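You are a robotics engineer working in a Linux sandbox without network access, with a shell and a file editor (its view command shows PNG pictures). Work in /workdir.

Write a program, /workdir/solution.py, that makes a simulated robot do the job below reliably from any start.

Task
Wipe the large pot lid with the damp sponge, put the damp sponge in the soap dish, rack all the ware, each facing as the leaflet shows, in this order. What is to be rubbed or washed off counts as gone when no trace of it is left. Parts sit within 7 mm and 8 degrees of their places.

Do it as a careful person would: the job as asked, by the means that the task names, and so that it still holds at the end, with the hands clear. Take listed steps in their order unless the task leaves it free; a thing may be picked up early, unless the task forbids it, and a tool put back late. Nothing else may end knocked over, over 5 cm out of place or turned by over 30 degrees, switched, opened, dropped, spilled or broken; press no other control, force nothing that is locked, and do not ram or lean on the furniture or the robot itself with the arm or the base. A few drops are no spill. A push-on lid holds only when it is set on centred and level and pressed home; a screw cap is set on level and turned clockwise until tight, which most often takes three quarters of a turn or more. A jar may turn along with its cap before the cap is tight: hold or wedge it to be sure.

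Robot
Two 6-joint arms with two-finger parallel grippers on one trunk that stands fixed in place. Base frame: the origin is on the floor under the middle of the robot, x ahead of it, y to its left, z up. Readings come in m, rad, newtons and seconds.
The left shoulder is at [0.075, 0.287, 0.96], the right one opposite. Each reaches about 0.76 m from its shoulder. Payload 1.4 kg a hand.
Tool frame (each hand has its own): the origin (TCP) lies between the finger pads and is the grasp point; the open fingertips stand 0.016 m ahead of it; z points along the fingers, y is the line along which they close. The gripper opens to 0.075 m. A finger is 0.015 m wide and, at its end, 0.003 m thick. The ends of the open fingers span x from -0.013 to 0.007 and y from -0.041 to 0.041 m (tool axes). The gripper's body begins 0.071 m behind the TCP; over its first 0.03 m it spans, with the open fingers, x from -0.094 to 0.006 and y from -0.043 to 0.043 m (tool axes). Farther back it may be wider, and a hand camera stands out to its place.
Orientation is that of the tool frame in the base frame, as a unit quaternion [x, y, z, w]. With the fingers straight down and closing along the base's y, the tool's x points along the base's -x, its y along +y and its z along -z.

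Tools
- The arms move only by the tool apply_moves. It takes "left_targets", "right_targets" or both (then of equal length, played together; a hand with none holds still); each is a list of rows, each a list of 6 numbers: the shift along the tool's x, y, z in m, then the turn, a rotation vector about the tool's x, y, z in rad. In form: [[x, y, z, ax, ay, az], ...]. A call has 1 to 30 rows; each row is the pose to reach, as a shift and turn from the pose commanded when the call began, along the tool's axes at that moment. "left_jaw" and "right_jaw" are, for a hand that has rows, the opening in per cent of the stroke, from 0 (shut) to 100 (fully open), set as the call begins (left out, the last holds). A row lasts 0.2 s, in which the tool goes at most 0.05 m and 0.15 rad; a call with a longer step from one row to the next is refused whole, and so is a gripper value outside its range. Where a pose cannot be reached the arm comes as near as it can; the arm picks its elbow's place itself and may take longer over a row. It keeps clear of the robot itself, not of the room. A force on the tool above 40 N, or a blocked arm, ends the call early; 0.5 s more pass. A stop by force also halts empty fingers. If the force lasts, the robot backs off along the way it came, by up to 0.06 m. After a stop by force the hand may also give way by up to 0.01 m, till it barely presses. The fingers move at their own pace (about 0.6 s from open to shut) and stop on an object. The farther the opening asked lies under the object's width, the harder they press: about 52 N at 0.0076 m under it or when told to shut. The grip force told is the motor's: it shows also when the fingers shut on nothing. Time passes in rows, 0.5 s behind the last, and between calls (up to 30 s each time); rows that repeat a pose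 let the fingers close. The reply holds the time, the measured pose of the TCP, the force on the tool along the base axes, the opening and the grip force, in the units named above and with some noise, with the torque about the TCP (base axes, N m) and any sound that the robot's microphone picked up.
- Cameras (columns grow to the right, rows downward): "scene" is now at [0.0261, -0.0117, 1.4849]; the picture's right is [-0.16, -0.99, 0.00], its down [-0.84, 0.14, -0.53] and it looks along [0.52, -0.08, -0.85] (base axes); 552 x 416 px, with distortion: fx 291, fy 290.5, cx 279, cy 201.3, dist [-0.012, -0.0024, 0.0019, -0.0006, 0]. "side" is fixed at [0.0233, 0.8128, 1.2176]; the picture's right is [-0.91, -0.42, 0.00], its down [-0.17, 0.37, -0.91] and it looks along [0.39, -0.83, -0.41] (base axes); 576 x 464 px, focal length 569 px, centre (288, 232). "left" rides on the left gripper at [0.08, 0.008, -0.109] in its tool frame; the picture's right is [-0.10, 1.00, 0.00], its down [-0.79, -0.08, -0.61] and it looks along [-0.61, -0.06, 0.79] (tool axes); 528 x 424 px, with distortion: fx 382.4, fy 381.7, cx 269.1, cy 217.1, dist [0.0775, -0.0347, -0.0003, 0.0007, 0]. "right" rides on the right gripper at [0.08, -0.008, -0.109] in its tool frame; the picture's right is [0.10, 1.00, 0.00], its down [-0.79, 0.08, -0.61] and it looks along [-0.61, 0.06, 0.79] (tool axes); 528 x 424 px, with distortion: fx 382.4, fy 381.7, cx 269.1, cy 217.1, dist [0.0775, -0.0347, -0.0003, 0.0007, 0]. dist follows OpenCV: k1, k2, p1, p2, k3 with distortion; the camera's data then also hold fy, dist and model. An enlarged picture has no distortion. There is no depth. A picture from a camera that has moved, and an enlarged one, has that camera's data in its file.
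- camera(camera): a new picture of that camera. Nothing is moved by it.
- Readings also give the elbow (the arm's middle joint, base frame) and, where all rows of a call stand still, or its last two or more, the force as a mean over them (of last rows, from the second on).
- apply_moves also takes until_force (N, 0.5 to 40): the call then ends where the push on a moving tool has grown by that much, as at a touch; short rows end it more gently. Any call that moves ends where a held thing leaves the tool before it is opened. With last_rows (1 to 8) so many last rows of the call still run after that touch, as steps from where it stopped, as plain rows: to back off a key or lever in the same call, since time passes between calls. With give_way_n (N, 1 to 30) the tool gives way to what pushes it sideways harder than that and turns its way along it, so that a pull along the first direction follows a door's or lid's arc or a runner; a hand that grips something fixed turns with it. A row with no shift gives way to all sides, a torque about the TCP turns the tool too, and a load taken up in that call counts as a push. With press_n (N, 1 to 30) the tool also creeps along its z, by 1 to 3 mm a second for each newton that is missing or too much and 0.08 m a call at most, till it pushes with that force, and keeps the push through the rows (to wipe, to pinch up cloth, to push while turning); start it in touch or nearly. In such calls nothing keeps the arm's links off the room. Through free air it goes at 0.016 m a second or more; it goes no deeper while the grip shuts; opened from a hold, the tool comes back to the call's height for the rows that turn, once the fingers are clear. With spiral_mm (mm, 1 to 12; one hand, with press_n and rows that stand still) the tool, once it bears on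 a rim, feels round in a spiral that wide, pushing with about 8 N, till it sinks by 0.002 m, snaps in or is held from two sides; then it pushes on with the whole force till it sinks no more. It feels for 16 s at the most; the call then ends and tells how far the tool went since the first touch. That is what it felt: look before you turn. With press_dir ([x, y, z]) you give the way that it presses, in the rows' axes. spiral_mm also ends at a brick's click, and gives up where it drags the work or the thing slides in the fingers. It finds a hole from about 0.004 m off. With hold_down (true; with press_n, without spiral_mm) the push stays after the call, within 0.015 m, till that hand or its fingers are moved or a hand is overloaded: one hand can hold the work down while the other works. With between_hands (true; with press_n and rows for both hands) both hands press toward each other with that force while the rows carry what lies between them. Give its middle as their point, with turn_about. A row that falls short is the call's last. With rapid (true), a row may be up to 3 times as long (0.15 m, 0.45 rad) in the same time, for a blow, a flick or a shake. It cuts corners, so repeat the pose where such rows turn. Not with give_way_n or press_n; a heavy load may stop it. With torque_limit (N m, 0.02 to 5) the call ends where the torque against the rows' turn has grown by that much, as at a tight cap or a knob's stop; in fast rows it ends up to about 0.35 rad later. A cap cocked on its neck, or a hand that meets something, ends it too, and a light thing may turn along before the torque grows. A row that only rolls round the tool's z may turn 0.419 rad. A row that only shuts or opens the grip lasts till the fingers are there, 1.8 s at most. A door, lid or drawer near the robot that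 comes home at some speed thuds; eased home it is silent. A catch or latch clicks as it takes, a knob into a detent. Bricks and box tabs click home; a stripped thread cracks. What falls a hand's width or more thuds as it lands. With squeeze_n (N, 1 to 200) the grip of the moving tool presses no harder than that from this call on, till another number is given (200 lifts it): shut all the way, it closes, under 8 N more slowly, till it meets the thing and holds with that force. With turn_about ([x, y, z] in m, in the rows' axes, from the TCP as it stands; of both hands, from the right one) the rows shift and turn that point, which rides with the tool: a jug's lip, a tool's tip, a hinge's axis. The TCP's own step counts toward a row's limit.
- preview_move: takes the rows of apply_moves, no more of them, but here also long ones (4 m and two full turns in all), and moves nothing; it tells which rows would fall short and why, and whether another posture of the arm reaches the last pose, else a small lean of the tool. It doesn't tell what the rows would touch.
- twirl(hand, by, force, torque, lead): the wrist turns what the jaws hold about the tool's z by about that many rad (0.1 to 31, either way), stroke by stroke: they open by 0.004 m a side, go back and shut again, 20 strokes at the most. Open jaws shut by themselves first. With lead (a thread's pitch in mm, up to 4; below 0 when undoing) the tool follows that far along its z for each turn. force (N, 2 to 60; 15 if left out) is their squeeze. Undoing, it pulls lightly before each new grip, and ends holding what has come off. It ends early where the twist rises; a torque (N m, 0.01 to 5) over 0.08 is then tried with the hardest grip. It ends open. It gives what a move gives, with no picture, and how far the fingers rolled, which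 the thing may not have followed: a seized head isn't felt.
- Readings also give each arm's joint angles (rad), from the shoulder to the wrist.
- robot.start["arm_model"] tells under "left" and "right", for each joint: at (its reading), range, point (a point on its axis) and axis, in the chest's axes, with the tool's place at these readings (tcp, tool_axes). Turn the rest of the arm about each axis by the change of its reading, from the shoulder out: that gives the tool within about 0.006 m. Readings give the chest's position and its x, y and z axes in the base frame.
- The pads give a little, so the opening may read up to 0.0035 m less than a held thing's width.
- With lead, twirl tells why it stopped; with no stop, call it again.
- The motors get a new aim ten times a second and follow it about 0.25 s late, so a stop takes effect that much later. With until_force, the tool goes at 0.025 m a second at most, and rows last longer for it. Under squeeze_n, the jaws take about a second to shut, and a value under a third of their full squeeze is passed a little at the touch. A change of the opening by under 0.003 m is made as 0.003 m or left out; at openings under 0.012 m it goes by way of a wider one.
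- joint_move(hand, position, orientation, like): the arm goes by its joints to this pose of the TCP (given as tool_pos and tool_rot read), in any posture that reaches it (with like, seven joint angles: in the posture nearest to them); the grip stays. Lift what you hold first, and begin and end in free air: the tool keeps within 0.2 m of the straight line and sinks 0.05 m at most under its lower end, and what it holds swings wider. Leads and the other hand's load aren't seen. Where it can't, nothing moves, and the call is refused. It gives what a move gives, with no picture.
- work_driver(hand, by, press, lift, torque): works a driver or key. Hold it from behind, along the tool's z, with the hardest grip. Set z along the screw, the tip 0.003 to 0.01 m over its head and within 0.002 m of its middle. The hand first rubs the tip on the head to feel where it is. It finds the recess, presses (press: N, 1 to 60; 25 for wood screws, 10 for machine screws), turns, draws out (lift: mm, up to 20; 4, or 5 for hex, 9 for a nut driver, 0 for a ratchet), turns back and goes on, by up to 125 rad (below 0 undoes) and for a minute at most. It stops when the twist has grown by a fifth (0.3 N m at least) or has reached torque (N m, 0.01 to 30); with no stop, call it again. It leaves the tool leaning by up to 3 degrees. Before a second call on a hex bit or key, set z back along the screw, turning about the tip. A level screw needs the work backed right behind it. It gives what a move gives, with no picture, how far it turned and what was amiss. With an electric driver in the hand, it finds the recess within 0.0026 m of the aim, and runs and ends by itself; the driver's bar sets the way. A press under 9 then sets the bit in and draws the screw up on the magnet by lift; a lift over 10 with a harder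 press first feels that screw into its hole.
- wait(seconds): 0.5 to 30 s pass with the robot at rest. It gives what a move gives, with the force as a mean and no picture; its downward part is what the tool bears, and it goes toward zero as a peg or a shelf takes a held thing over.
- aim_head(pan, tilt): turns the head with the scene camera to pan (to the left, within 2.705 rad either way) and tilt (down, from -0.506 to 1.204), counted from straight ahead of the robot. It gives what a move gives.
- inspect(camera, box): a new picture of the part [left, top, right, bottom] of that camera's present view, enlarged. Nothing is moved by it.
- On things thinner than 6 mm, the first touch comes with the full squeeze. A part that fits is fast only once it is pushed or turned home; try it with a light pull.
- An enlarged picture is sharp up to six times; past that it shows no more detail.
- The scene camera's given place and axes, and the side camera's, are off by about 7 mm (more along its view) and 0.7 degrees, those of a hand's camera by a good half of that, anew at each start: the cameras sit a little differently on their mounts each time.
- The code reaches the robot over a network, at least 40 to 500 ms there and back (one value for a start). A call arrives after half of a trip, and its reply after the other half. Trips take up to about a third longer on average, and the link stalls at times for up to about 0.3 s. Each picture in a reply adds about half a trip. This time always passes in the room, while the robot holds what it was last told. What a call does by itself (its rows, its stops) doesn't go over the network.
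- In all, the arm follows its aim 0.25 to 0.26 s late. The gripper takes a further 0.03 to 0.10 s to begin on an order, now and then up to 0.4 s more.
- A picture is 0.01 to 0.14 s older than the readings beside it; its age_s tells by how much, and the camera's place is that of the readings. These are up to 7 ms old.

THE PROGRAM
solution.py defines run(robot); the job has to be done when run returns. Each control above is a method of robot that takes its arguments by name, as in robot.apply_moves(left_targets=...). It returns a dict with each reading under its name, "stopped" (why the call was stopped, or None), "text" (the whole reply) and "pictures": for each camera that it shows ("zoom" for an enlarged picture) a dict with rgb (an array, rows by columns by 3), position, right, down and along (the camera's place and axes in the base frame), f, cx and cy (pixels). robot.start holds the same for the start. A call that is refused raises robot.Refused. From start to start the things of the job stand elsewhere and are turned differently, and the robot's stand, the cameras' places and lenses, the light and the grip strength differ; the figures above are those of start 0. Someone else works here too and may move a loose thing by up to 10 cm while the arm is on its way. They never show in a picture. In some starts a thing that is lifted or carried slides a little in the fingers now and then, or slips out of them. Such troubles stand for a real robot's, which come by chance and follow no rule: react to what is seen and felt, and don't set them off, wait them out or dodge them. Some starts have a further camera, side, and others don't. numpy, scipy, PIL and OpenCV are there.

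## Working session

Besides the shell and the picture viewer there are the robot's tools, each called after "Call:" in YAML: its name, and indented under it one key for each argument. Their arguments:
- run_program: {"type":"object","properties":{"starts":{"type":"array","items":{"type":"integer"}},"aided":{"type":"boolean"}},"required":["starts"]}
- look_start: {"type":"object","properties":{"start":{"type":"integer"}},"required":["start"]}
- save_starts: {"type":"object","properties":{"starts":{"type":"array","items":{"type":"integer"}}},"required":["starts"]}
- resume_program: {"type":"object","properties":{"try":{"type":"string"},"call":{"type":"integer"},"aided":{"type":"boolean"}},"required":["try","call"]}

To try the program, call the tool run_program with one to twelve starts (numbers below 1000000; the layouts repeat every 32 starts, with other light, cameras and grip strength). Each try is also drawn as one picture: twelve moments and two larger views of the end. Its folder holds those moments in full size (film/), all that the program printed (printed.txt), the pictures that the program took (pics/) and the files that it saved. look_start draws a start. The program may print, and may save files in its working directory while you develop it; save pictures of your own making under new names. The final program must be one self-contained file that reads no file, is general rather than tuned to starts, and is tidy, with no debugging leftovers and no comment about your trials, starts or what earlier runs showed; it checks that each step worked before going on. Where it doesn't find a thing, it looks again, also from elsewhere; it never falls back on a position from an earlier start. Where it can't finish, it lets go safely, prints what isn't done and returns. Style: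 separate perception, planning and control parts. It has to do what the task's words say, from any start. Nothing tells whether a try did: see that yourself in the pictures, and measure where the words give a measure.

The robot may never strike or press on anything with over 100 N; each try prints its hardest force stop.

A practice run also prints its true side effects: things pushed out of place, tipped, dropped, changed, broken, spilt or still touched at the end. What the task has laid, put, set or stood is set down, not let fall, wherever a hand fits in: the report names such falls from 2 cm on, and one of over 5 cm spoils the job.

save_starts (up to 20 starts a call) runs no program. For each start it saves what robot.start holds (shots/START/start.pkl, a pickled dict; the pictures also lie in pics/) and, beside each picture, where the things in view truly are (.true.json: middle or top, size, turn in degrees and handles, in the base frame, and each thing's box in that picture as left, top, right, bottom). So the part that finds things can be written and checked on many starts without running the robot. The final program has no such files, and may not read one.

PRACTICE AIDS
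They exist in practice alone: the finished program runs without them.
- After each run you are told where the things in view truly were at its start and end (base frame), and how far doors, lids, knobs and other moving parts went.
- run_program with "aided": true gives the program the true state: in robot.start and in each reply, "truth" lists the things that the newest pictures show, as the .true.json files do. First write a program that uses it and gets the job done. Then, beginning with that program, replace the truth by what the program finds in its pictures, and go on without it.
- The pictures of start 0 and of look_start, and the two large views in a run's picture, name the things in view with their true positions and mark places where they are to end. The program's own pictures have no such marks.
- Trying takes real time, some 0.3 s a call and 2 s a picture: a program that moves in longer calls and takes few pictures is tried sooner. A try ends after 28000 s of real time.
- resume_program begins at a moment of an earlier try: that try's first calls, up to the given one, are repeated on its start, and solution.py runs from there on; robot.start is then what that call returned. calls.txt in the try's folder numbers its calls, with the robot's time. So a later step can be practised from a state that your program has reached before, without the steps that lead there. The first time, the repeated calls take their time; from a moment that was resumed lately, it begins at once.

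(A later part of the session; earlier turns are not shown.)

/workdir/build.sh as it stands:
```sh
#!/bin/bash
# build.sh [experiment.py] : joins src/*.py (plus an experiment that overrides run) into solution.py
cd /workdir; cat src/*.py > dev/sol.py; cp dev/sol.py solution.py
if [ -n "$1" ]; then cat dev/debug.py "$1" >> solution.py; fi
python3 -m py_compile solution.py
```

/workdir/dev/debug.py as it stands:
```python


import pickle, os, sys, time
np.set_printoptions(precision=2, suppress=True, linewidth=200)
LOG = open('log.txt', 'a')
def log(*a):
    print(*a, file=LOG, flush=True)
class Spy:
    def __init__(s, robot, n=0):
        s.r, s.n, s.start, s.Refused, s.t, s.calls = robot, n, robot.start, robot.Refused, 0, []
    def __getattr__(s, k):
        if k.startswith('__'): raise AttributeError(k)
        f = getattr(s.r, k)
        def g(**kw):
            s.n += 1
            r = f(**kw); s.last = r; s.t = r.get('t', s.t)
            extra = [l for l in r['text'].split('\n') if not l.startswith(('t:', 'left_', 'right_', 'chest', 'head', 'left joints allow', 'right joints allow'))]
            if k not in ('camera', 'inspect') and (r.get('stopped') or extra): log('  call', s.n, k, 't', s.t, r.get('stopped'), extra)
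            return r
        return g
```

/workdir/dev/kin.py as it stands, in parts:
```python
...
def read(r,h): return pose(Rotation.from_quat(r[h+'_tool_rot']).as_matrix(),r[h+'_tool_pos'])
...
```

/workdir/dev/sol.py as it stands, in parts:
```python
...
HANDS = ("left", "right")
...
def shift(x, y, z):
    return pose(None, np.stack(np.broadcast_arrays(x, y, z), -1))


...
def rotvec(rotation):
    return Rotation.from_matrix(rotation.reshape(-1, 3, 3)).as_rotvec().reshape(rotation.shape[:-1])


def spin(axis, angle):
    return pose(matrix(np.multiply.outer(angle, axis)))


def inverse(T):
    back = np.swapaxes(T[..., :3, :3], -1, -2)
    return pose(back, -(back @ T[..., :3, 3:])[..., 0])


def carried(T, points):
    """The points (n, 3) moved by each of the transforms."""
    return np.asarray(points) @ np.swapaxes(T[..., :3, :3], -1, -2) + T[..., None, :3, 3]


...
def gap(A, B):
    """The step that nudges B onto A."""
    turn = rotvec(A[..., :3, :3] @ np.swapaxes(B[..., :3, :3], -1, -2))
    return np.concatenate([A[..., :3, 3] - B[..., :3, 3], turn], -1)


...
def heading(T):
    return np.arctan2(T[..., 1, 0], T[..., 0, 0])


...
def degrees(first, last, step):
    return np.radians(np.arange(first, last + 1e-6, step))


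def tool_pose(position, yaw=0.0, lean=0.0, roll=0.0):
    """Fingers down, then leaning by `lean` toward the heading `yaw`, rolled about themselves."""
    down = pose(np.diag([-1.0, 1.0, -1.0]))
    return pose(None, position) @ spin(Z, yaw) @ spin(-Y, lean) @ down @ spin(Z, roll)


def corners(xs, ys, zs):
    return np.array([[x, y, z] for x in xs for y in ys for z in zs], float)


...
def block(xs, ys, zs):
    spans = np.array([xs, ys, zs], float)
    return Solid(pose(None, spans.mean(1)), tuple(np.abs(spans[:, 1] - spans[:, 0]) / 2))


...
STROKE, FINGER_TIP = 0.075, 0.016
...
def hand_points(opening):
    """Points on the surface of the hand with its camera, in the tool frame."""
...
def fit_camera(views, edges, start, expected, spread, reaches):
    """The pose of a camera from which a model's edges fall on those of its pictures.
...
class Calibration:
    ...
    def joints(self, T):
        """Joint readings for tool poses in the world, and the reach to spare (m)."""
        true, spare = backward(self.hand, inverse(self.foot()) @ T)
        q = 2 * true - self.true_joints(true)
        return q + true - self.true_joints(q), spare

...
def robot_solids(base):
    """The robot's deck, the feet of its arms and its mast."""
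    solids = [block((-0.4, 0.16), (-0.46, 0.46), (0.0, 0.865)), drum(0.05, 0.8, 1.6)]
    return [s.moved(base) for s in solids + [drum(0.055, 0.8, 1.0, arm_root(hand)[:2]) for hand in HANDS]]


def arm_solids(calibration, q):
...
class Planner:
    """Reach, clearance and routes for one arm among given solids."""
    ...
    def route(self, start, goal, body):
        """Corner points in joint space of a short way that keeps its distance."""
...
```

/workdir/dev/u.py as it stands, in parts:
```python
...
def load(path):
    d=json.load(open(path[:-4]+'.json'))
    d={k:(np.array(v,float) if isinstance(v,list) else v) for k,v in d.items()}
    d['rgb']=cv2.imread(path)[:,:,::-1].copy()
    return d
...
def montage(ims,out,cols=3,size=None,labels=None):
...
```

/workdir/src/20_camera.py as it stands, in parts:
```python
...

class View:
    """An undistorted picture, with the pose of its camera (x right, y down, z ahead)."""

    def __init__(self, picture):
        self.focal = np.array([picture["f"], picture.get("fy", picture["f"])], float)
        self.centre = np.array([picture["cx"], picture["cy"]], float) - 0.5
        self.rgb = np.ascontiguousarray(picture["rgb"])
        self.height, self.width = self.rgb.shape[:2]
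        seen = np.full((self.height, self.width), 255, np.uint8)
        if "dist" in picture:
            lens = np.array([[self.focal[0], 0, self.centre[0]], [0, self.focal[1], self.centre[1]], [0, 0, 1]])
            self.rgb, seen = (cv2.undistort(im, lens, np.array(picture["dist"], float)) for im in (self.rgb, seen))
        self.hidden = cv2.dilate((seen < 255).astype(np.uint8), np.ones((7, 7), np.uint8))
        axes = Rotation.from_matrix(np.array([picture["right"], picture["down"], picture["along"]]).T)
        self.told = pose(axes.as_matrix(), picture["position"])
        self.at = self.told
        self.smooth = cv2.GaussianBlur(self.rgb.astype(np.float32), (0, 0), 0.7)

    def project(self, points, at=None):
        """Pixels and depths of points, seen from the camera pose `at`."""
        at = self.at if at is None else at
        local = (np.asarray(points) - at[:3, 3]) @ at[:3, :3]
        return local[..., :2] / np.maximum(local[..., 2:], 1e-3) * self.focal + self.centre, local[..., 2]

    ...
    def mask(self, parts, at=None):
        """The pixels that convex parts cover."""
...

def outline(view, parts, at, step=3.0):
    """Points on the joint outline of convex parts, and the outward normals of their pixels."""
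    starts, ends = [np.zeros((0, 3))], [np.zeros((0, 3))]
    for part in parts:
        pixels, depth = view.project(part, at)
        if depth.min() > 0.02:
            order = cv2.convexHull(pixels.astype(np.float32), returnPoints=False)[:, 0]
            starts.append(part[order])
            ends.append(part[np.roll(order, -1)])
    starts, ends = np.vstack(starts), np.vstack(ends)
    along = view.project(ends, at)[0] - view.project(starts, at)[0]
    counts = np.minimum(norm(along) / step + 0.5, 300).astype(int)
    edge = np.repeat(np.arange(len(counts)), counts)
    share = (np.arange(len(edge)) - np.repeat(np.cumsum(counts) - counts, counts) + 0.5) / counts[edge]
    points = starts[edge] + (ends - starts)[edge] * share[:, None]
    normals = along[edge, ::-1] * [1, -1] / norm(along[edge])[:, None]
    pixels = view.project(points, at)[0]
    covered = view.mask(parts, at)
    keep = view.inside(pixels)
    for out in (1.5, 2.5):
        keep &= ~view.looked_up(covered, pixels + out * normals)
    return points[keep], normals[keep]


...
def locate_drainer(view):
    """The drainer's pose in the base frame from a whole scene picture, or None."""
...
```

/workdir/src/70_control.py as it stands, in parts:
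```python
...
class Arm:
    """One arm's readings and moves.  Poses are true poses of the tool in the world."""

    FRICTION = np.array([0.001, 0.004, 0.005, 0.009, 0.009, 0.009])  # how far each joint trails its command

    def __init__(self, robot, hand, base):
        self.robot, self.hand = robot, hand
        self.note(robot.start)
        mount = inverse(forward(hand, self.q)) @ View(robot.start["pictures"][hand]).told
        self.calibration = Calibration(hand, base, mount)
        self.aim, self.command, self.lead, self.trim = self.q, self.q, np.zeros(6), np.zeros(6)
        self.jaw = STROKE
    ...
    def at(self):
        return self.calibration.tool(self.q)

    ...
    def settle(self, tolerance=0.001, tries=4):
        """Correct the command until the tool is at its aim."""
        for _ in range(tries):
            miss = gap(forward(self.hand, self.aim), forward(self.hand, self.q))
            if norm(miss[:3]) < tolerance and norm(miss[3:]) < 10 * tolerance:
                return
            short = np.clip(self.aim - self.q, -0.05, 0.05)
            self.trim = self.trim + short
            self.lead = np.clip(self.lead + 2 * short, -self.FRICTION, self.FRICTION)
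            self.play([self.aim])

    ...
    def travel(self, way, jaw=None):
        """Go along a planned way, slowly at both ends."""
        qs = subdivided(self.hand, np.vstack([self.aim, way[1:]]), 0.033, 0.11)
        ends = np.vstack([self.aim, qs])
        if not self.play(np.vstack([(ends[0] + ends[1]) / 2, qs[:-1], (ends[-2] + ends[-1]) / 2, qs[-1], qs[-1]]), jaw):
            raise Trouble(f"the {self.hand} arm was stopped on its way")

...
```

```bash
cd /workdir; cat runs/011_start0/log.txt
```

```text
travel   t 3.0 cmd-q    2   -6   16  -18    7   -5  T   1.4  -0.1  -0.9   4.3 -10.6  -4.4 [-1.9, 0.1, -0.7]
wait     t 4.2 cmd-q    2   -6   16  -18    7   -3  T   1.2  -0.2  -1.0   4.4 -10.1  -4.1 [-1.6, 0.8, -1.5]
wait     t 5.3 cmd-q    2   -6   16  -18    7   -3  T   1.2  -0.2  -1.0   4.4 -10.1  -4.1 [-2.6, 1.3, -1.0]
wait     t 6.5 cmd-q    2   -6   16  -18    7   -3  T   1.2  -0.2  -1.0   4.4 -10.1  -4.1 [-2.5, 0.5, -1.2]
zero     t 7.3 cmd-q    2   -6   16  -18    7   -3  T   1.2  -0.2  -1.0   4.4 -10.1  -4.1 [-2.6, 0.4, -0.8]
zero     t 8.2 cmd-q    2   -6   16  -18    7   -3  T   1.2  -0.2  -1.0   4.4 -10.1  -4.1 [-2.4, 1.1, -0.3]
zero     t 9.1 cmd-q    2   -6   16  -18    7   -3  T   1.2  -0.2  -1.0   4.4 -10.1  -4.1 [-2.3, 0.3, -0.5]
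z+1 n1   t 9.9 cmd-q    2   -4   12   -9    7   -2  T  -0.0   0.3  -0.8   6.7  -4.6  -1.9 [-1.5, 0.3, -0.6]
z+1 n1   t 10.8 cmd-q    0   -2    5    0    7   -2  T  -0.8   1.6  -0.9   9.4   3.3   0.6 [-1.6, 0.6, -0.3]
z+1 n1   t 11.6 cmd-q    0    0   -1    7    7   -2  T  -1.3   1.3  -0.4   9.8   3.3  -1.3 [-1.4, 1.3, -1.1]
z+1 n1   t 12.5 cmd-q    0    3   -2   11    7   -3  T  -1.4   2.0  -0.9  10.0   7.6   0.9 [-2.2, 1.0, -0.9]
z-1 n1   t 13.3 cmd-q    0    0    1    1    7   -3  T  -0.4   1.0  -0.8   7.6   1.6  -1.7 [1.0, -0.7, 0.1]
z-1 n1   t 14.2 cmd-q    0   -2    8   -7    7   -3  T   0.5   1.1  -1.4   6.3  -4.1   0.4 [0.2, -0.1, 0.5]
z-1 n1   t 15.1 cmd-q    2   -3    5  -12    7   -3  T   1.8   0.0   0.7   3.6 -12.5  -2.4 [0.8, -0.5, 1.2]
z-1 n1   t 15.9 cmd-q    0   -4   -4  -10    7   -3  T   3.3   0.0   3.8   2.7 -18.3  -2.3 [2.2, -0.5, 0.6]
wait     t 17.6 cmd-q    0   -4   -4   -7    7   -3  T   2.2   0.5   3.6   3.0 -16.3  -2.4 [2.7, -0.9, 1.2]
z+1 n4   t 19.0 cmd-q    0   -3   -2    2    7   -3  T   0.3   1.3   2.2   6.0  -6.5   0.1 [-1.2, 0.3, -0.6]
z+1 n4   t 20.6 cmd-q    0   -1   -3    7    7   -2  T  -0.9   1.6   1.3   9.1   1.4   0.7 [-1.5, 0.9, -2.1]
z+1 n4   t 22.0 cmd-q    0    0    3    6    7   -2  T  -1.6   1.4  -1.4  10.1   5.7  -1.0 [-1.9, 1.0, -0.7]
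z+1 n4   t 23.5 cmd-q    0    0    2    7    7   -2  T  -1.8   1.7  -1.4  10.0   7.6   0.9 [-2.8, 0.5, 0.3]
z-1 n4   t 24.9 cmd-q    0   -1    1   -4    7   -2  T   0.8   1.0   0.1   6.0  -6.5   0.1 [0.9, -0.1, 1.0]
z-1 n4   t 26.4 cmd-q    0   -2    0   -7    7   -2  T   2.0   0.2   1.7   3.6 -12.5  -2.4 [1.5, 0.3, 0.5]
z-1 n4   t 27.9 cmd-q    0   -4    7  -12    7   -2  T   1.5   0.7   0.6   5.1 -12.3   0.2 [1.8, -0.7, 1.0]
z-1 n4   t 29.3 cmd-q    0   -4   -1   -8    7   -2  T   2.8   0.7   3.1   0.7 -16.0  -0.9 [1.8, -2.1, 0.5]
wait     t 31.0 cmd-q    0   -4   -1   -8    7   -2  T   2.7   0.7   3.1   0.9 -14.1  -0.9 [1.8, -1.1, 1.0]
x+1 n1   t 31.8 cmd-q   -1    3   -6   -1    6   -4  T   2.5   1.2   0.9   6.0  -6.5   0.1 [-1.7, 0.5, -0.9]
x+1 n1   t 32.7 cmd-q    0    2   -2    2    5   -5  T   0.4   1.1  -0.7   8.0   1.6  -3.6 [-1.6, 0.4, -0.6]
x+1 n1   t 33.6 cmd-q    0    3    0    7    5   -6  T  -0.9   1.6  -1.8   8.6   5.5  -3.7 [-2.6, 0.3, -1.8]
x+1 n1   t 34.4 cmd-q    0    1   -1    9    4   -7  T  -1.3   1.7  -0.7   8.9   7.4  -3.7 [-2.2, 0.6, -1.7]
x-1 n1   t 35.3 cmd-q    0   -7    6    0    5   -6  T  -1.7   1.2   1.0   5.8  -0.0  -4.0 [1.9, -0.3, 0.2]
x-1 n1   t 36.2 cmd-q    0   -7    3   -4    5   -5  T   0.5   1.0   2.8   3.9 -10.1  -2.2 [2.6, -0.7, 0.9]
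x-1 n1   t 37.0 cmd-q    0   -3    0   -8    6   -4  T   1.9   0.2   2.4   1.4 -14.1  -2.8 [2.4, -0.8, 0.6]
x-1 n1   t 37.9 cmd-q    2   -7    5  -14    7   -2  T   2.0  -0.2   2.4   1.1 -16.0  -2.8 [1.7, -0.7, 0.6]
wait     t 39.5 cmd-q    2   -7    5  -12    7   -2  T   1.9  -0.2   2.4   1.1 -16.0  -2.8 [2.5, 0.5, 0.4]
x+1 n4   t 41.0 cmd-q    0    3  -11   -5    6   -4  T   3.3  -0.1   3.0   1.1 -16.0  -2.8 [-0.6, -0.3, -1.4]
x+1 n4   t 42.5 cmd-q    0    2   -3    0    5   -5  T   1.3   1.0  -0.3   5.1  -1.9  -2.1 [-2.0, 0.0, -1.2]
x+1 n4   t 43.9 cmd-q    0    6   -9    5    5   -6  T   0.7   1.0  -0.7   6.1   1.9  -4.1 [-2.6, 0.3, -1.2]
x+1 n4   t 45.4 cmd-q    0    7   -8    9    4   -6  T  -0.4   1.2  -0.9   8.6   5.5  -3.7 [-3.3, 0.7, -1.0]
x-1 n4   t 46.9 cmd-q    1    0   -6    4    5   -5  T   0.1   0.6   2.0   4.9  -6.3  -4.2 [1.8, -0.8, 0.2]
x-1 n4   t 48.3 cmd-q    0   -4   -2   -2    5   -4  T   1.0   0.0   2.4   2.7  -7.9  -4.6 [3.3, -1.8, 0.9]
x-1 n4   t 49.8 cmd-q   -1   -5    0   -7    6   -3  T   2.0   0.5   2.8   2.9 -14.3  -0.5 [3.2, -0.8, 0.1]
x-1 n4   t 51.3 cmd-q    2   -9    3  -10    7   -1  T   1.4   0.4   3.2   2.6 -16.3  -0.4 [3.2, -0.7, 0.1]
wait     t 52.9 cmd-q    2   -9    3  -10    7   -1  T   1.4   0.4   3.2   2.6 -16.3  -0.4 [3.4, 0.0, -0.8]
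z+15 0.060 t 54.0 cmd-q    2    4   -9   19    7   -1  T  -2.7   1.5  -0.5   9.1  11.8  -1.6 [-2.6, 0.8, -0.9]
z+15 0.015 t 55.8 cmd-q    2    7  -10   13    7   -1  T  -1.2   0.8  -1.4   8.5   8.0  -1.5 [-2.8, 1.1, -1.8]
z-15 0.060 t 56.9 cmd-q    0   -4    0  -18    5   -1  T   4.0   0.1   2.8  -0.6 -21.7   1.2 [2.2, -0.6, 0.3]
z-15 0.015 t 58.7 cmd-q    0   -5    0  -11    5   -1  T   2.5   0.2   3.5   0.4 -17.9  -0.8 [2.5, -0.9, 1.5]
z+15 0.060 t 59.8 cmd-q    0    0    1   12    5   -1  T  -3.0   2.2  -1.8  10.9  13.9   1.0 [-2.5, 0.9, -1.2]
z+15 0.015 t 61.6 cmd-q    0    9  -12   13    5   -1  T  -0.7   1.2  -1.3   8.1   8.0   0.4 [-3.2, 1.0, -1.1]
z-15 0.060 t 62.7 cmd-q    2   -6    1  -16    5   -1  T   3.2  -0.6   3.0  -0.2 -22.2  -1.0 [3.0, -0.2, 1.6]
z-15 0.015 t 64.5 cmd-q    2   -6    5  -13    5   -1  T   1.9   0.1   2.7   0.7 -16.0  -0.9 [1.9, -0.7, 1.6]
travel   t 67.6 cmd-q    3   -5    0  -10   -6   10  T   1.8  -2.9   4.4 -14.5 -10.3   1.7 [2.5, -0.6, 0.3]
wait     t 68.8 cmd-q    2   -3   -4   -7   -6   10  T   1.9  -2.7   4.1 -12.7  -8.4   1.8 [0.3, 0.1, 0.3]
wait     t 69.9 cmd-q    2   -3   -4   -7   -6   10  T   1.9  -2.7   4.1 -12.7  -8.4   1.8 [1.9, -0.5, -0.5]
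wait     t 71.0 cmd-q    2   -3   -4   -7   -6   10  T   1.9  -2.7   4.1 -12.7  -8.4   1.8 [1.4, -0.9, -0.6]
zero     t 71.9 cmd-q    2   -3   -4   -7   -6   10  T   1.9  -2.7   4.1 -12.7  -8.4   1.8 [1.9, 0.2, -0.4]
zero     t 72.8 cmd-q    2   -3   -4   -7   -6   10  T   1.9  -2.7   4.1 -12.7  -8.4   1.8 [1.2, -0.5, -0.6]
zero     t 73.6 cmd-q    2   -3   -4   -7   -6   10  T   1.9  -2.7   4.1 -12.7  -8.4   1.8 [1.7, -0.2, -0.6]
z+1 n1   t 74.5 cmd-q    2   -5   -7   -1   -6    9  T   1.8  -2.6   5.9 -12.7  -8.4   1.8 [0.4, 0.5, -1.4]
z+1 n1   t 75.3 cmd-q    3   -5   -6    5   -4   10  T   0.1  -3.0   4.7  -9.5  -2.1  -1.2 [0.6, -0.4, -1.3]
z+1 n1   t 76.2 cmd-q    3   -4   -5   12   -4   10  T  -1.1  -1.9   3.5  -6.7   5.2   2.0 [0.1, -0.1, -0.9]
z+1 n1   t 77.0 cmd-q    2   -5   -3   11   -4    8  T  -1.5  -1.1   2.9  -4.9   5.3   2.6 [-0.1, 0.6, -1.7]
z-1 n1   t 77.9 cmd-q    2   -2    1    1   -4    8  T  -1.2  -1.5   1.6  -6.6   3.3   2.5 [-0.1, -0.4, 0.1]
z-1 n1   t 78.8 cmd-q    3   -1    2   -5   -4    8  T  -0.8  -2.0   0.6  -8.3   0.3   0.7 [-0.5, 0.3, 0.1]
z-1 n1   t 79.6 cmd-q    2    1    0  -10   -4    8  T   1.2  -2.4   1.4  -8.6  -5.8   2.3 [0.2, -0.1, -0.2]
z-1 n1   t 80.5 cmd-q    2    3    1   -9   -4    8  T   0.8  -2.3  -0.0  -8.3  -1.5   1.2 [0.4, -0.7, 0.9]
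wait     t 82.1 cmd-q    3    1    1   -8   -4    8  T   0.2  -2.4   0.3  -8.3  -1.5   1.2 [-0.8, -0.1, 0.0]
z+1 n4   t 83.5 cmd-q    2    0   -3    0   -4    8  T   0.1  -2.1   1.9  -6.5   0.4   1.3 [-1.0, 0.1, 0.0]
z+1 n4   t 85.0 cmd-q    3   -1   -2    6   -4    8  T  -1.3  -1.7   1.5  -6.8   7.0   1.5 [0.9, -0.2, -0.4]
z+1 n4   t 86.5 cmd-q    2   -4   -5   12   -4    8  T  -1.3  -1.4   2.6  -6.8   7.0   1.5 [-1.1, 0.4, -0.6]
z+1 n4   t 87.9 cmd-q    2   -5   -5   13   -4    8  T  -1.0  -0.8   3.5  -4.8   3.4   3.1 [0.8, -0.4, -0.8]
z-1 n4   t 89.3 cmd-q    2   -2   -2    5   -4    8  T  -1.3  -1.6   1.8  -6.2   4.7   0.2 [-0.6, -0.5, 0.3]
z-1 n4   t 90.8 cmd-q    2   -1    0   -1   -4    8  T  -0.5  -1.6   1.2  -8.9   0.8   2.5 [1.4, -1.2, -0.3]
z-1 n4   t 92.3 cmd-q    3    1    0   -8   -4    8  T   0.7  -2.4   0.7  -7.6  -3.9  -0.1 [0.2, 0.0, 0.5]
z-1 n4   t 93.7 cmd-q    2    1    1   -7   -4    8  T   1.0  -1.4   0.4  -8.3  -1.5   1.2 [0.4, -0.7, 1.0]
wait     t 95.4 cmd-q    2    1    0   -5   -4    8  T   0.6  -2.4   0.4  -8.3  -1.5   1.2 [0.3, -0.1, 0.1]
x+1 n1   t 96.2 cmd-q    1    3   -3   -4   -4    6  T   0.9  -2.5   0.9  -7.7  -2.0  -0.6 [-1.8, -0.4, -0.2]
x+1 n1   t 97.1 cmd-q    0    1   -4   -1   -5    5  T   1.0  -1.7   1.7  -7.7  -2.0  -0.6 [-1.5, -0.6, -0.3]
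x+1 n1   t 98.0 cmd-q    0    3   -6    2   -4    4  T   0.6  -2.0   0.9  -5.5   2.3  -1.2 [-1.6, 0.3, 0.1]
x+1 n1   t 98.8 cmd-q    1    6   -7    5   -5    3  T  -0.1  -1.3  -0.8  -3.3   6.6  -1.7 [-1.7, 0.1, -0.1]
x-1 n1   t 99.7 cmd-q    0   -1    0    2   -4    4  T  -1.2  -1.2   0.9  -5.5   2.3  -1.2 [0.4, 0.0, 0.9]
x-1 n1   t 100.5 cmd-q    0   -7    0   -1   -3    5  T  -0.2  -1.0   3.5  -7.6  -3.9  -0.1 [1.3, -0.8, -0.3]
x-1 n1   t 101.4 cmd-q    3   -7    3   -4   -2    6  T  -0.4  -1.8   2.9  -7.5  -5.7   0.4 [1.5, -0.9, -0.8]
x-1 n1   t 102.2 cmd-q    2   -8    1   -5   -2    8  T   0.7  -2.0   4.5  -9.7 -10.1   0.9 [1.3, -0.4, -0.5]
wait     t 103.9 cmd-q    2   -7    1   -7   -2    8  T   0.4  -2.4   3.8  -7.9 -10.0   1.5 [1.6, -0.7, -0.8]
x+1 n4   t 105.4 cmd-q    0   -1   -3   -4   -2    6  T   1.7  -1.6   3.0  -7.9  -8.1   1.0 [-0.9, 0.5, -0.2]
x+1 n4   t 106.9 cmd-q    0    1   -3   -1   -3    5  T   0.8  -1.2   1.5  -5.8  -2.0  -0.1 [-1.5, 0.4, 0.0]
x+1 n4   t 108.3 cmd-q    0    3   -6    2   -4    4  T   0.5  -1.3   0.9  -5.5   2.3  -1.2 [-1.1, 0.0, 0.2]
x+1 n4   t 109.8 cmd-q    0    1   -2    5   -5    3  T  -0.7  -0.5  -0.1  -3.3   6.6  -1.7 [-1.0, 0.9, -0.3]
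x-1 n4   t 111.2 cmd-q    0   -3    5    2   -4    4  T  -2.3  -0.8  -0.1  -3.3   6.6  -1.7 [1.9, 0.3, 0.2]
x-1 n4   t 112.7 cmd-q    0   -8    5   -1   -3    5  T  -1.4  -0.7   2.6  -6.4  -1.4   1.8 [1.2, -0.3, 0.0]
x-1 n4   t 114.1 cmd-q    3   -7    3   -4   -2    6  T  -0.8  -1.9   2.6  -7.6  -3.9  -0.1 [2.0, -0.5, -1.0]
x-1 n4   t 115.6 cmd-q    1   -5    1   -5   -2    8  T   1.1  -1.7   3.5  -8.5  -7.6   2.8 [0.9, -0.4, 0.0]
wait     t 117.2 cmd-q    1   -5    1   -5   -2    8  T   1.1  -1.7   3.6  -8.4  -9.5   3.3 [2.3, -0.7, 0.2]
z+15 0.060 t 118.3 cmd-q    1   -4   -6   17   -2    6  T  -1.8  -0.5   2.5  -3.3  10.1   3.9 [-0.5, 0.0, -1.3]
z+15 0.015 t 120.2 cmd-q    0   -6   -3   13   -2    5  T  -1.7  -0.5   2.5  -2.5   5.8   3.0 [-0.5, -1.1, -0.8]
z-15 0.060 t 121.2 cmd-q    1    5   -2  -16   -2    5  T   2.9  -1.8  -0.2  -6.7  -7.6   3.4 [-0.1, -0.1, 0.9]
z-15 0.015 t 123.1 cmd-q    0    4    4  -14   -2    5  T   1.3  -1.0  -1.1  -6.3  -3.3   2.3 [0.1, -0.3, 1.1]
z+15 0.060 t 124.1 cmd-q    1   -6   -4   15   -2    5  T  -2.2  -0.9   2.5  -2.7   9.6   2.0 [0.4, 0.1, -0.5]
z+15 0.015 t 126.0 cmd-q    2   -5   -5   13   -2    5  T  -1.5  -0.6   2.9  -2.5   5.8   3.0 [-0.3, -0.1, -1.1]
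z-15 0.060 t 127.1 cmd-q    0    5    0  -16   -2    5  T   3.1  -1.1   0.0  -6.6  -9.4   3.9 [0.5, -0.2, 1.1]
z-15 0.015 t 128.9 cmd-q    0    4    2  -12   -2    5  T   1.9  -1.2  -0.8  -6.2  -5.1   2.8 [0.5, -0.3, 0.4]
```

```bash
cd /workdir/dev; python3 - <<'E'
from u import *
import pickle
d=pickle.load(open('../runs/010_start16/data.pkl','rb'))
t=d['tiles']
montage([p['rgb'][:,:,::-1] for p in t[5:][::-1]+t[:5][::-1]],'/workdir/pics/m.png',5,(400,301))
E
```

```text
(no output)
```

View /workdir/pics/m.png

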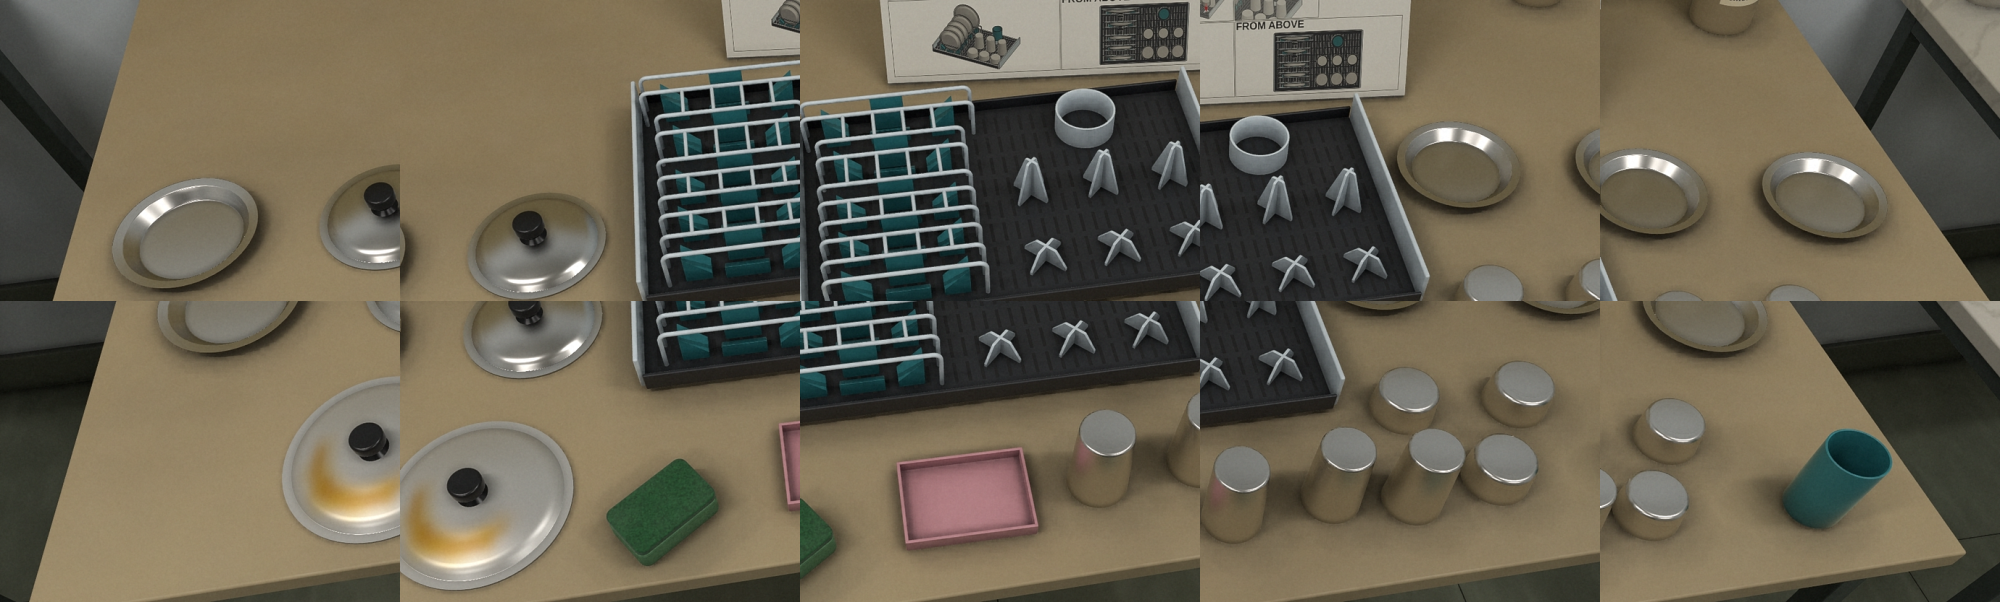

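```bash
cd /workdir; python3 - <<'E'
p='src/20_camera.py'; s=open(p).read()
i=s.index("def outline(view")
s=s[:i]+'''def zoom_boxes(view, points, zoom):
    """Boxes, each enlarged `zoom` times, that together cover the outline of these points."""
    size = np.array([view.width, view.height])
    span = (size / zoom).astype(int)
    pixels = np.clip(view.project(points)[0], 0, size)
    low, high = pixels.min(0), pixels.max(0)
    counts = np.ceil((high - low - 8) / (span - 8)).astype(int).clip(1)
    covered, boxes = view.mask([points]), []
    for cell in np.ndindex(*counts):
        middle = (low + high) / 2 + (cell - (counts - 1) / 2) * (span - 8)
        left, top = np.clip(middle - span / 2, 0, size - span).astype(int).tolist()
        box = [left, top, left + int(span[0]), top + int(span[1])]
        if covered[box[1]:box[3], box[0]:box[2]].mean() > 0.03:
            boxes.append(box)
    return boxes


def overhead_view(views, points, grain=0.001):
    """Pictures from one place joined into one that looks straight down and shows these points."""
    place = views[0].at[:3, 3]
    focal = place[2] / grain
    flat = focal * (place[:2] - points[:, :2])[:, ::-1] / (place[2] - points[:, 2:])
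    centre, size = -flat.min(0), np.ptp(flat, axis=0).astype(int)
    axes = np.array([-Y, -X, -Z])
    rgb, seen = np.zeros((size[1], size[0], 3), np.uint8), np.zeros((size[1], size[0]), np.uint8)
    for view in views:
        warp = lens_matrix((focal, focal), centre) @ axes @ view.at[:3, :3] @ np.linalg.inv(lens_matrix(view.focal, view.centre))
        here = cv2.warpPerspective(np.pad(np.ones_like(view.hidden)[2:-2, 2:-2], 2), warp, size.tolist(), flags=cv2.INTER_NEAREST) > 0
        rgb[here], seen[here] = cv2.warpPerspective(view.rgb, warp, size.tolist())[here], 1
    joined = View(dict(rgb=rgb, f=focal, cx=centre[0] + 0.5, cy=centre[1] + 0.5, position=place,
                       right=axes[0], down=axes[1], along=axes[2]))
    joined.hidden = cv2.dilate(1 - seen, np.ones((7, 7), np.uint8))
    return joined


'''+s[i:]
s=s.replace('''class View:''','''def lens_matrix(focal, centre):
    return np.array([[focal[0], 0.0, centre[0]], [0.0, focal[1], centre[1]], [0.0, 0.0, 1.0]])


class View:''')
s=s.replace("lens = np.array([[self.focal[0], 0, self.centre[0]], [0, self.focal[1], self.centre[1]], [0, 0, 1]])","lens = lens_matrix(self.focal, self.centre)")
open(p,'w').write(s)
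p='src/70_control.py'; s=open(p).read()
s=s.replace("[0.001, 0.004, 0.005, 0.009, 0.009, 0.009]","[0.0005, 0.004, 0.0, 0.01, 0.007, 0.008]")
s=s.replace("""self.trim = self.trim + short
            self.lead = np.clip(self.lead + 2 * short""","""self.trim = self.trim + 0.7 * short
            self.lead = np.clip(self.lead + [0.0, 0.5, 0.0, 1.0, 1.0, 1.0] * short""")
open(p,'w').write(s)
E
cat > dev/e3.py <<'E'
PARKS={'left':tool_pose([0.2,0.55,0.25],1.0),'right':tool_pose([0.15,-0.6,0.25],-1.2)}
def run(robot):
    robot=Spy(robot)
    base=shift(0,0,-0.742)
    arms={h:Arm(robot,h,base) for h in HANDS}
    def planner(h,extra):
        o=arms['left' if h=='right' else 'right']
        return Planner(arms[h].calibration,robot_solids(base)+arm_solids(o.calibration,o.q)+extra)
    def go(h,T,extra):
        a=arms[h];w=planner(h,extra).route(a.aim,a.calibration.joints(T)[0],hand_points(STROKE));a.travel(w)
    low=[block((0.1,1.2),(-1,1),(-0.1,0.1))]
    for h in HANDS: go(h,PARKS[h],low)
    pic=robot.camera(camera='scene')['pictures']['scene'];v=View(pic)
    R=locate_drainer(v)
    area=R[:3,3]+corners((-0.4,0.22),(-0.72,0.72),(0,0.09))
    tiles=[robot.inspect(camera='scene',box=b)['pictures']['zoom'] for b in zoom_boxes(v,area,4)]
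    pickle.dump(dict(pic=pic,tiles=tiles,R=R),open('data.pkl','wb'))
    print(len(tiles))
E
./build.sh dev/e3.py
```

```text
(no output)
```

Call:
run_program:
  starts: [0,1,2,3,4,5,6,7,8,9,10,11]

```text
start 0: the program ran to its end; ended at 15 s after 18 calls; force stops 0; side effects: none; picture: runs/012_start0/film.png
truly, at the start (base frame, m): 
truly, at the end (base frame, m): 
15

start 1: the program ran to its end; ended at 10 s after 11 calls; force stops 0; side effects: none; picture: runs/012_start1/film.png
truly, at the start (base frame, m): 
truly, at the end (base frame, m): 
8

start 2: the program ran to its end; ended at 14 s after 18 calls; force stops 0; side effects: none; picture: runs/012_start2/film.png
truly, at the start (base frame, m): 
truly, at the end (base frame, m): 
15

start 3: the program ran to its end; ended at 15 s after 13 calls; force stops 0; side effects: none; picture: runs/012_start3/film.png
truly, at the start (base frame, m): 
truly, at the end (base frame, m): 
10

start 4: the program ran to its end; ended at 19 s after 15 calls; force stops 0; side effects: none; picture: runs/012_start4/film.png
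truly, at the start (base frame, m): 
truly, at the end (base frame, m): 
11

start 5: the program ran to its end; ended at 12 s after 11 calls; force stops 0; side effects: none; picture: runs/012_start5/film.png
truly, at the start (base frame, m): 
truly, at the end (base frame, m): 
8

start 6: the program ran to its end; ended at 12 s after 11 calls; force stops 0; side effects: none; picture: runs/012_start6/film.png
truly, at the start (base frame, m): 
truly, at the end (base frame, m): 
8

start 7: the program ran to its end; ended at 14 s after 18 calls; force stops 0; side effects: none; picture: runs/012_start7/film.png
truly, at the start (base frame, m): 
truly, at the end (base frame, m): 
15

start 8: the program ran to its end; ended at 17 s after 18 calls; force stops 0; side effects: none; picture: runs/012_start8/film.png
truly, at the start (base frame, m): 
truly, at the end (base frame, m): 
15

start 9: the program ran to its end; ended at 20 s after 18 calls; force stops 0; side effects: none; picture: runs/012_start9/film.png
truly, at the start (base frame, m): 
truly, at the end (base frame, m): 
15

start 10: the program ran to its end; ended at 15 s after 18 calls; force stops 0; side effects: none; picture: runs/012_start10/film.png
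truly, at the start (base frame, m): 
truly, at the end (base frame, m): 
15

start 11: the program ran to its end; ended at 15 s after 11 calls; force stops 0; side effects: none; picture: runs/012_start11/film.png
truly, at the start (base frame, m): 
truly, at the end (base frame, m): 
8
```

Call:
run_program:
  starts: [12,13,14,15,16,17,18,19,20,21,22,23]

```text
start 12: the program ran to its end; ended at 11 s after 18 calls; force stops 0; side effects: none; picture: runs/013_start12/film.png
truly, at the start (base frame, m): 
truly, at the end (base frame, m): 
15

start 13: the program ran to its end; ended at 13 s after 18 calls; force stops 0; side effects: none; picture: runs/013_start13/film.png
truly, at the start (base frame, m): 
truly, at the end (base frame, m): 
15

start 14: the program ran to its end; ended at 11 s after 14 calls; force stops 0; side effects: none; picture: runs/013_start14/film.png
truly, at the start (base frame, m): 
truly, at the end (base frame, m): 
11

start 15: the program ran to its end; ended at 15 s after 13 calls; force stops 0; side effects: none; picture: runs/013_start15/film.png
truly, at the start (base frame, m): 
truly, at the end (base frame, m): 
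10

start 16: the program ran to its end; ended at 15 s after 18 calls; force stops 0; side effects: none; picture: runs/013_start16/film.png
truly, at the start (base frame, m): 
truly, at the end (base frame, m): 
14

start 17: the program ran to its end; ended at 14 s after 18 calls; force stops 0; side effects: none; picture: runs/013_start17/film.png
truly, at the start (base frame, m): 
truly, at the end (base frame, m): 
15

start 18: the program ran to its end; ended at 14 s after 13 calls; force stops 0; side effects: none; picture: runs/013_start18/film.png
truly, at the start (base frame, m): 
truly, at the end (base frame, m): 
10

start 19: the program ran to its end; ended at 15 s after 18 calls; force stops 0; side effects: none; picture: runs/013_start19/film.png
truly, at the start (base frame, m): 
truly, at the end (base frame, m): 
15

start 20: the program ran to its end; ended at 13 s after 13 calls; force stops 0; side effects: none; picture: runs/013_start20/film.png
truly, at the start (base frame, m): 
truly, at the end (base frame, m): 
10

start 21: the program ran to its end; ended at 18 s after 13 calls; force stops 0; side effects: none; picture: runs/013_start21/film.png
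truly, at the start (base frame, m): 
truly, at the end (base frame, m): 
10

start 22: the program ran to its end; ended at 10 s after 11 calls; force stops 0; side effects: none; picture: runs/013_start22/film.png
truly, at the start (base frame, m): 
truly, at the end (base frame, m): 
8

start 23: the program ran to its end; ended at 10 s after 11 calls; force stops 0; side effects: none; picture: runs/013_start23/film.png
truly, at the start (base frame, m): 
truly, at the end (base frame, m): 
8
```

Call:
run_program:
  starts: [24,25,26,27,28,29,30,31]

```text
start 24: the program ran to its end; ended at 17 s after 15 calls; force stops 0; side effects: none; picture: runs/014_start24/film.png
truly, at the start (base frame, m): 
truly, at the end (base frame, m): 
12

start 25: the program ran to its end; ended at 18 s after 18 calls; force stops 0; side effects: none; picture: runs/014_start25/film.png
truly, at the start (base frame, m): 
truly, at the end (base frame, m): 
15

start 26: the program ran to its end; ended at 12 s after 17 calls; force stops 0; side effects: none; picture: runs/014_start26/film.png
truly, at the start (base frame, m): 
truly, at the end (base frame, m): 
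14

start 27: the program ran to its end; ended at 11 s after 11 calls; force stops 0; side effects: none; picture: runs/014_start27/film.png
truly, at the start (base frame, m): 
truly, at the end (base frame, m): 
8

start 28: the program ran to its end; ended at 20 s after 18 calls; force stops 0; side effects: none; picture: runs/014_start28/film.png
truly, at the start (base frame, m): 
truly, at the end (base frame, m): 
15

start 29: the program ran to its end; ended at 14 s after 11 calls; force stops 0; side effects: none; picture: runs/014_start29/film.png
truly, at the start (base frame, m): 
truly, at the end (base frame, m): 
8

start 30: the program ran to its end; ended at 14 s after 13 calls; force stops 0; side effects: none; picture: runs/014_start30/film.png
truly, at the start (base frame, m): 
truly, at the end (base frame, m): 
10

start 31: the program ran to its end; ended at 14 s after 18 calls; force stops 0; side effects: none; picture: runs/014_start31/film.png
truly, at the start (base frame, m): 
truly, at the end (base frame, m): 
15
```

```bash
cd /workdir/dev; cat > mk_mos.py <<'E'
from sol import *
from u import montage
import pickle,glob,time
np.set_printoptions(precision=1,suppress=True,linewidth=200)
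out={}
for s in range(32):
    d=pickle.load(open(glob.glob(f'../runs/01[234]_start{s}/data.pkl')[0],'rb'))
    R=d['R'];D=shift(R[0,3],R[1,3],0)@spin(Z,heading(R));fix=shift(0,0,-R[2,3])
    vs=[View(p) for p in d['tiles']]
    for v in vs: v.at=fix@v.told
    t=time.time()
    m=overhead_view(vs,carried(D,corners((-0.17,0.17),(-0.25,0.25),(0,0.07))))
    ex=inverse(D)@m.at
    f=fit_camera([m],drainer_edges,inverse(fix@R)@m.at,ex,(0.02,0.015),(6,4,3,2,2,2))
    R2=inverse(fix)@m.at@inverse(f.at)
    D=shift(R2[0,3],R2[1,3],0)@spin(Z,heading(R2));fix=D@inverse(R2)
    for v in vs: v.at=fix@v.told
    m=overhead_view(vs,D[:3,3]+corners((-0.4,0.22),(-0.72,0.72),(0,0.09)))
    print(s,round(f.share,2),f.count,R2[:3,3]*1000,rotvec(R2[:3,:3]@D[:3,:3].T)*1000,np.degrees(heading(D)).round(1),gap(R2,R)*1000,m.rgb.shape,round(time.time()-t,2))
    out[s]=(D,dict(rgb=m.rgb,f=m.focal[0],cx=m.centre[0]+.5,cy=m.centre[1]+.5,position=m.at[:3,3],right=m.at[:3,0],down=m.at[:3,1],along=m.at[:3,2]),m.hidden)
pickle.dump(out,open('mos.pkl','wb'))
montage([out[s][1]['rgb'][:,:,::-1] for s in (1,3,5,18,21,22)],'/workdir/pics/m.png',2,(980,430),(1,3,5,18,21,22))
E
python3 mk_mos.py
```

```text
0 0.96 1946 [ 608.3 -128.9  744.5] [ 7.9 11.4 -0. ] -0.8 [  2.8  -0.9  -3.2 -11.1  -2.  -11.9] (733, 1641, 3) 0.31
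1 0.98 2084 [654.9  10.6 764.1] [ 12.4 -13.    0.1] 0.4 [-1.4  0.7  2.4 11.3 -7.9  6.1] (736, 1641, 3) 0.21
2 0.98 2059 [622.6  -4.7 732.5] [-16.5  12.4   0.1] 1.1 [ 0.1  0.1  0.  -1.6  2.3  0.7] (733, 1637, 3) 0.28
3 0.99 2090 [610.4  52.2 737.1] [ 6.5 -1.5  0. ] 2.0 [ 0.1  0.6  0.4 15.4 -3.8  9.8] (728, 1635, 3) 0.24
4 0.95 1936 [ 575.3 -157.8  733.3] [-1.7 -2.4 -0. ] -0.6 [ 3.3 -1.1 -3.2 -6.5 -6.  -5.8] (725, 1636, 3) 0.25
5 0.96 2071 [627.6 -52.7 758.2] [ -3.2 -18.8  -0. ] -1.3 [  2.5  -0.3  -1.7  -6.  -11.2  -9.1] (730, 1638, 3) 0.22
6 0.98 2084 [661.2  47.9 746.3] [-5.5 -1.7 -0. ] 8.2 [ 1.1  0.2 -0.4 -0.4 -2.5 -1.6] (737, 1638, 3) 0.24
7 0.98 2067 [592.6  -5.2 743.6] [-4.3  4.2  0. ] -2.2 [-0.6  0.2  1.   5.6 -1.8  3.9] (729, 1639, 3) 0.29
8 0.99 2053 [574.3 -47.3 733.3] [-6.8 15.5  0.1] -5.0 [-0.2  0.1  0.6 -2.  -0.  -2.2] (727, 1638, 3) 0.29
9 0.97 2029 [567.8 -68.  758.4] [ 6.  -8.6  0. ] -0.4 [ 2.2 -0.5 -1.5 -0.  -8.1 -4. ] (726, 1643, 3) 0.28
10 0.95 1938 [601.6 -97.7 739. ] [ 3.4  2.4 -0. ] 0.6 [ 2.5 -0.5 -1.8  1.3 -5.  -1.2] (729, 1638, 3) 0.28
11 0.97 2066 [634.9 -10.8 741.9] [ 9.2 -5.1  0. ] 0.2 [ 0.5  0.5  0.3  9.  -7.   2.5] (731, 1635, 3) 0.21
12 0.97 2049 [686.4  -5.5 738.7] [ 5.1  0.6 -0. ] -0.1 [ 0.8  0.1 -0.3  2.4 -3.1 -0.5] (739, 1636, 3) 0.28
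13 0.96 2011 [580.3 -47.2 742.6] [  0.2 -12.3  -0. ] 2.2 [ 1.1  0.1 -0.2  6.5 -9.3  4.5] (725, 1637, 3) 0.32
14 0.98 2079 [ 630.8 -102.3  756. ] [-4.9 -0.3 -0. ] -4.9 [ 2.1 -0.6 -1.5 -4.3 -2.8 -7.7] (738, 1645, 3) 0.25
15 0.96 2039 [611.5   4.5 748.4] [11.6  4.4 -0. ] 2.7 [ 1.  -0.1 -0.5  0.5 -2.8 -3.9] (731, 1640, 3) 0.24
16 0.95 1947 [ 691.7 -113.   736.7] [ 9.5  6.6 -0. ] -0.5 [ 2.  -0.5 -1.9 -1.1 -1.7 -3.6] (741, 1637, 3) 0.27
17 0.96 2029 [621.6 -44.4 727.5] [ 8.9  4.3 -0. ] -1.1 [-0.2  0.4  1.1 11.6 -2.9 10. ] (730, 1635, 3) 0.28
18 0.97 2044 [659.7 -15.7 750.9] [-13.5  -6.5  -0. ] -173.4 [  0.6  -0.4   0.  -14.7  -4.1  -8.7] (737, 1639, 3) 0.27
19 0.95 1989 [561.  -66.8 729.6] [ 0.1  2.1 -0. ] 0.3 [-0.1  0.4  0.7 10.7  0.   9.7] (723, 1636, 3) 0.28
20 0.97 2042 [588.7  41.8 742.2] [11.2 10.7 -0.1] 3.7 [-0.9  0.1  1.1  5.7  3.5  0.7] (730, 1640, 3) 0.26
21 0.98 2073 [697.9  20.  734.5] [ 6.3  9.6 -0. ] -1.6 [-0.1  0.2  0.3 -0.4 -0.4 -3.8] (740, 1634, 3) 0.24
22 0.95 1992 [607.2 -51.3 736.5] [-7.1  2.9  0. ] 1.9 [ 1.4  0.1 -0.7  2.4 -2.2  4.4] (733, 1640, 3) 0.21
23 0.98 2075 [653.1  13.  735. ] [ 7.8  6.1 -0. ] -3.0 [-0.6  0.8  0.6 15.2  2.4 10.1] (736, 1637, 3) 0.22
24 0.97 2052 [610.   -5.1 751.9] [ 0.3  1.7 -0. ] 0.8 [-1.4  0.5  1.7  6.3  1.5  2.7] (731, 1640, 3) 0.25
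25 0.97 2066 [611.5 -44.4 744.6] [ 17.  -10.4   0.1] 0.1 [  1.1  -0.   -0.1   6.1 -10.5   0.9] (727, 1635, 3) 0.27
26 0.96 2053 [619.3 -59.7 741.2] [  6.9 -10.1   0. ] -0.7 [ 0.   0.6  1.1 13.2 -5.8 11.8] (727, 1634, 3) 0.27
27 0.99 2108 [547.1  57.4 741.7] [ 4.8 -8.7  0. ] 0.5 [ 0.2  0.6  0.7 11.6 -5.7  3.7] (721, 1638, 3) 0.21
28 0.95 1933 [ 557.9 -158.6  729.6] [-2.3  7.2  0. ] -1.1 [ 2.1 -0.4 -2.3 -5.9 -1.9 -5.2] (723, 1636, 3) 0.27
29 0.97 2052 [654.4 -54.6 740.9] [-3.9 -3.8 -0. ] -0.2 [ 2.  -0.1 -1.7 -3.8 -2.1 -3.8] (734, 1636, 3) 0.21
30 0.97 2051 [632.4 -50.7 741.1] [11.4 -6.6  0. ] -4.0 [ 0.6  0.1  0.1  3.2 -6.8  0.2] (732, 1637, 3) 0.25
31 0.96 2012 [642.5 -91.2 736.4] [ 2.4  2.3 -0. ] -2.1 [ 0.7  0.2 -0.3  7.  -0.2  5. ] (734, 1637, 3) 0.29
```

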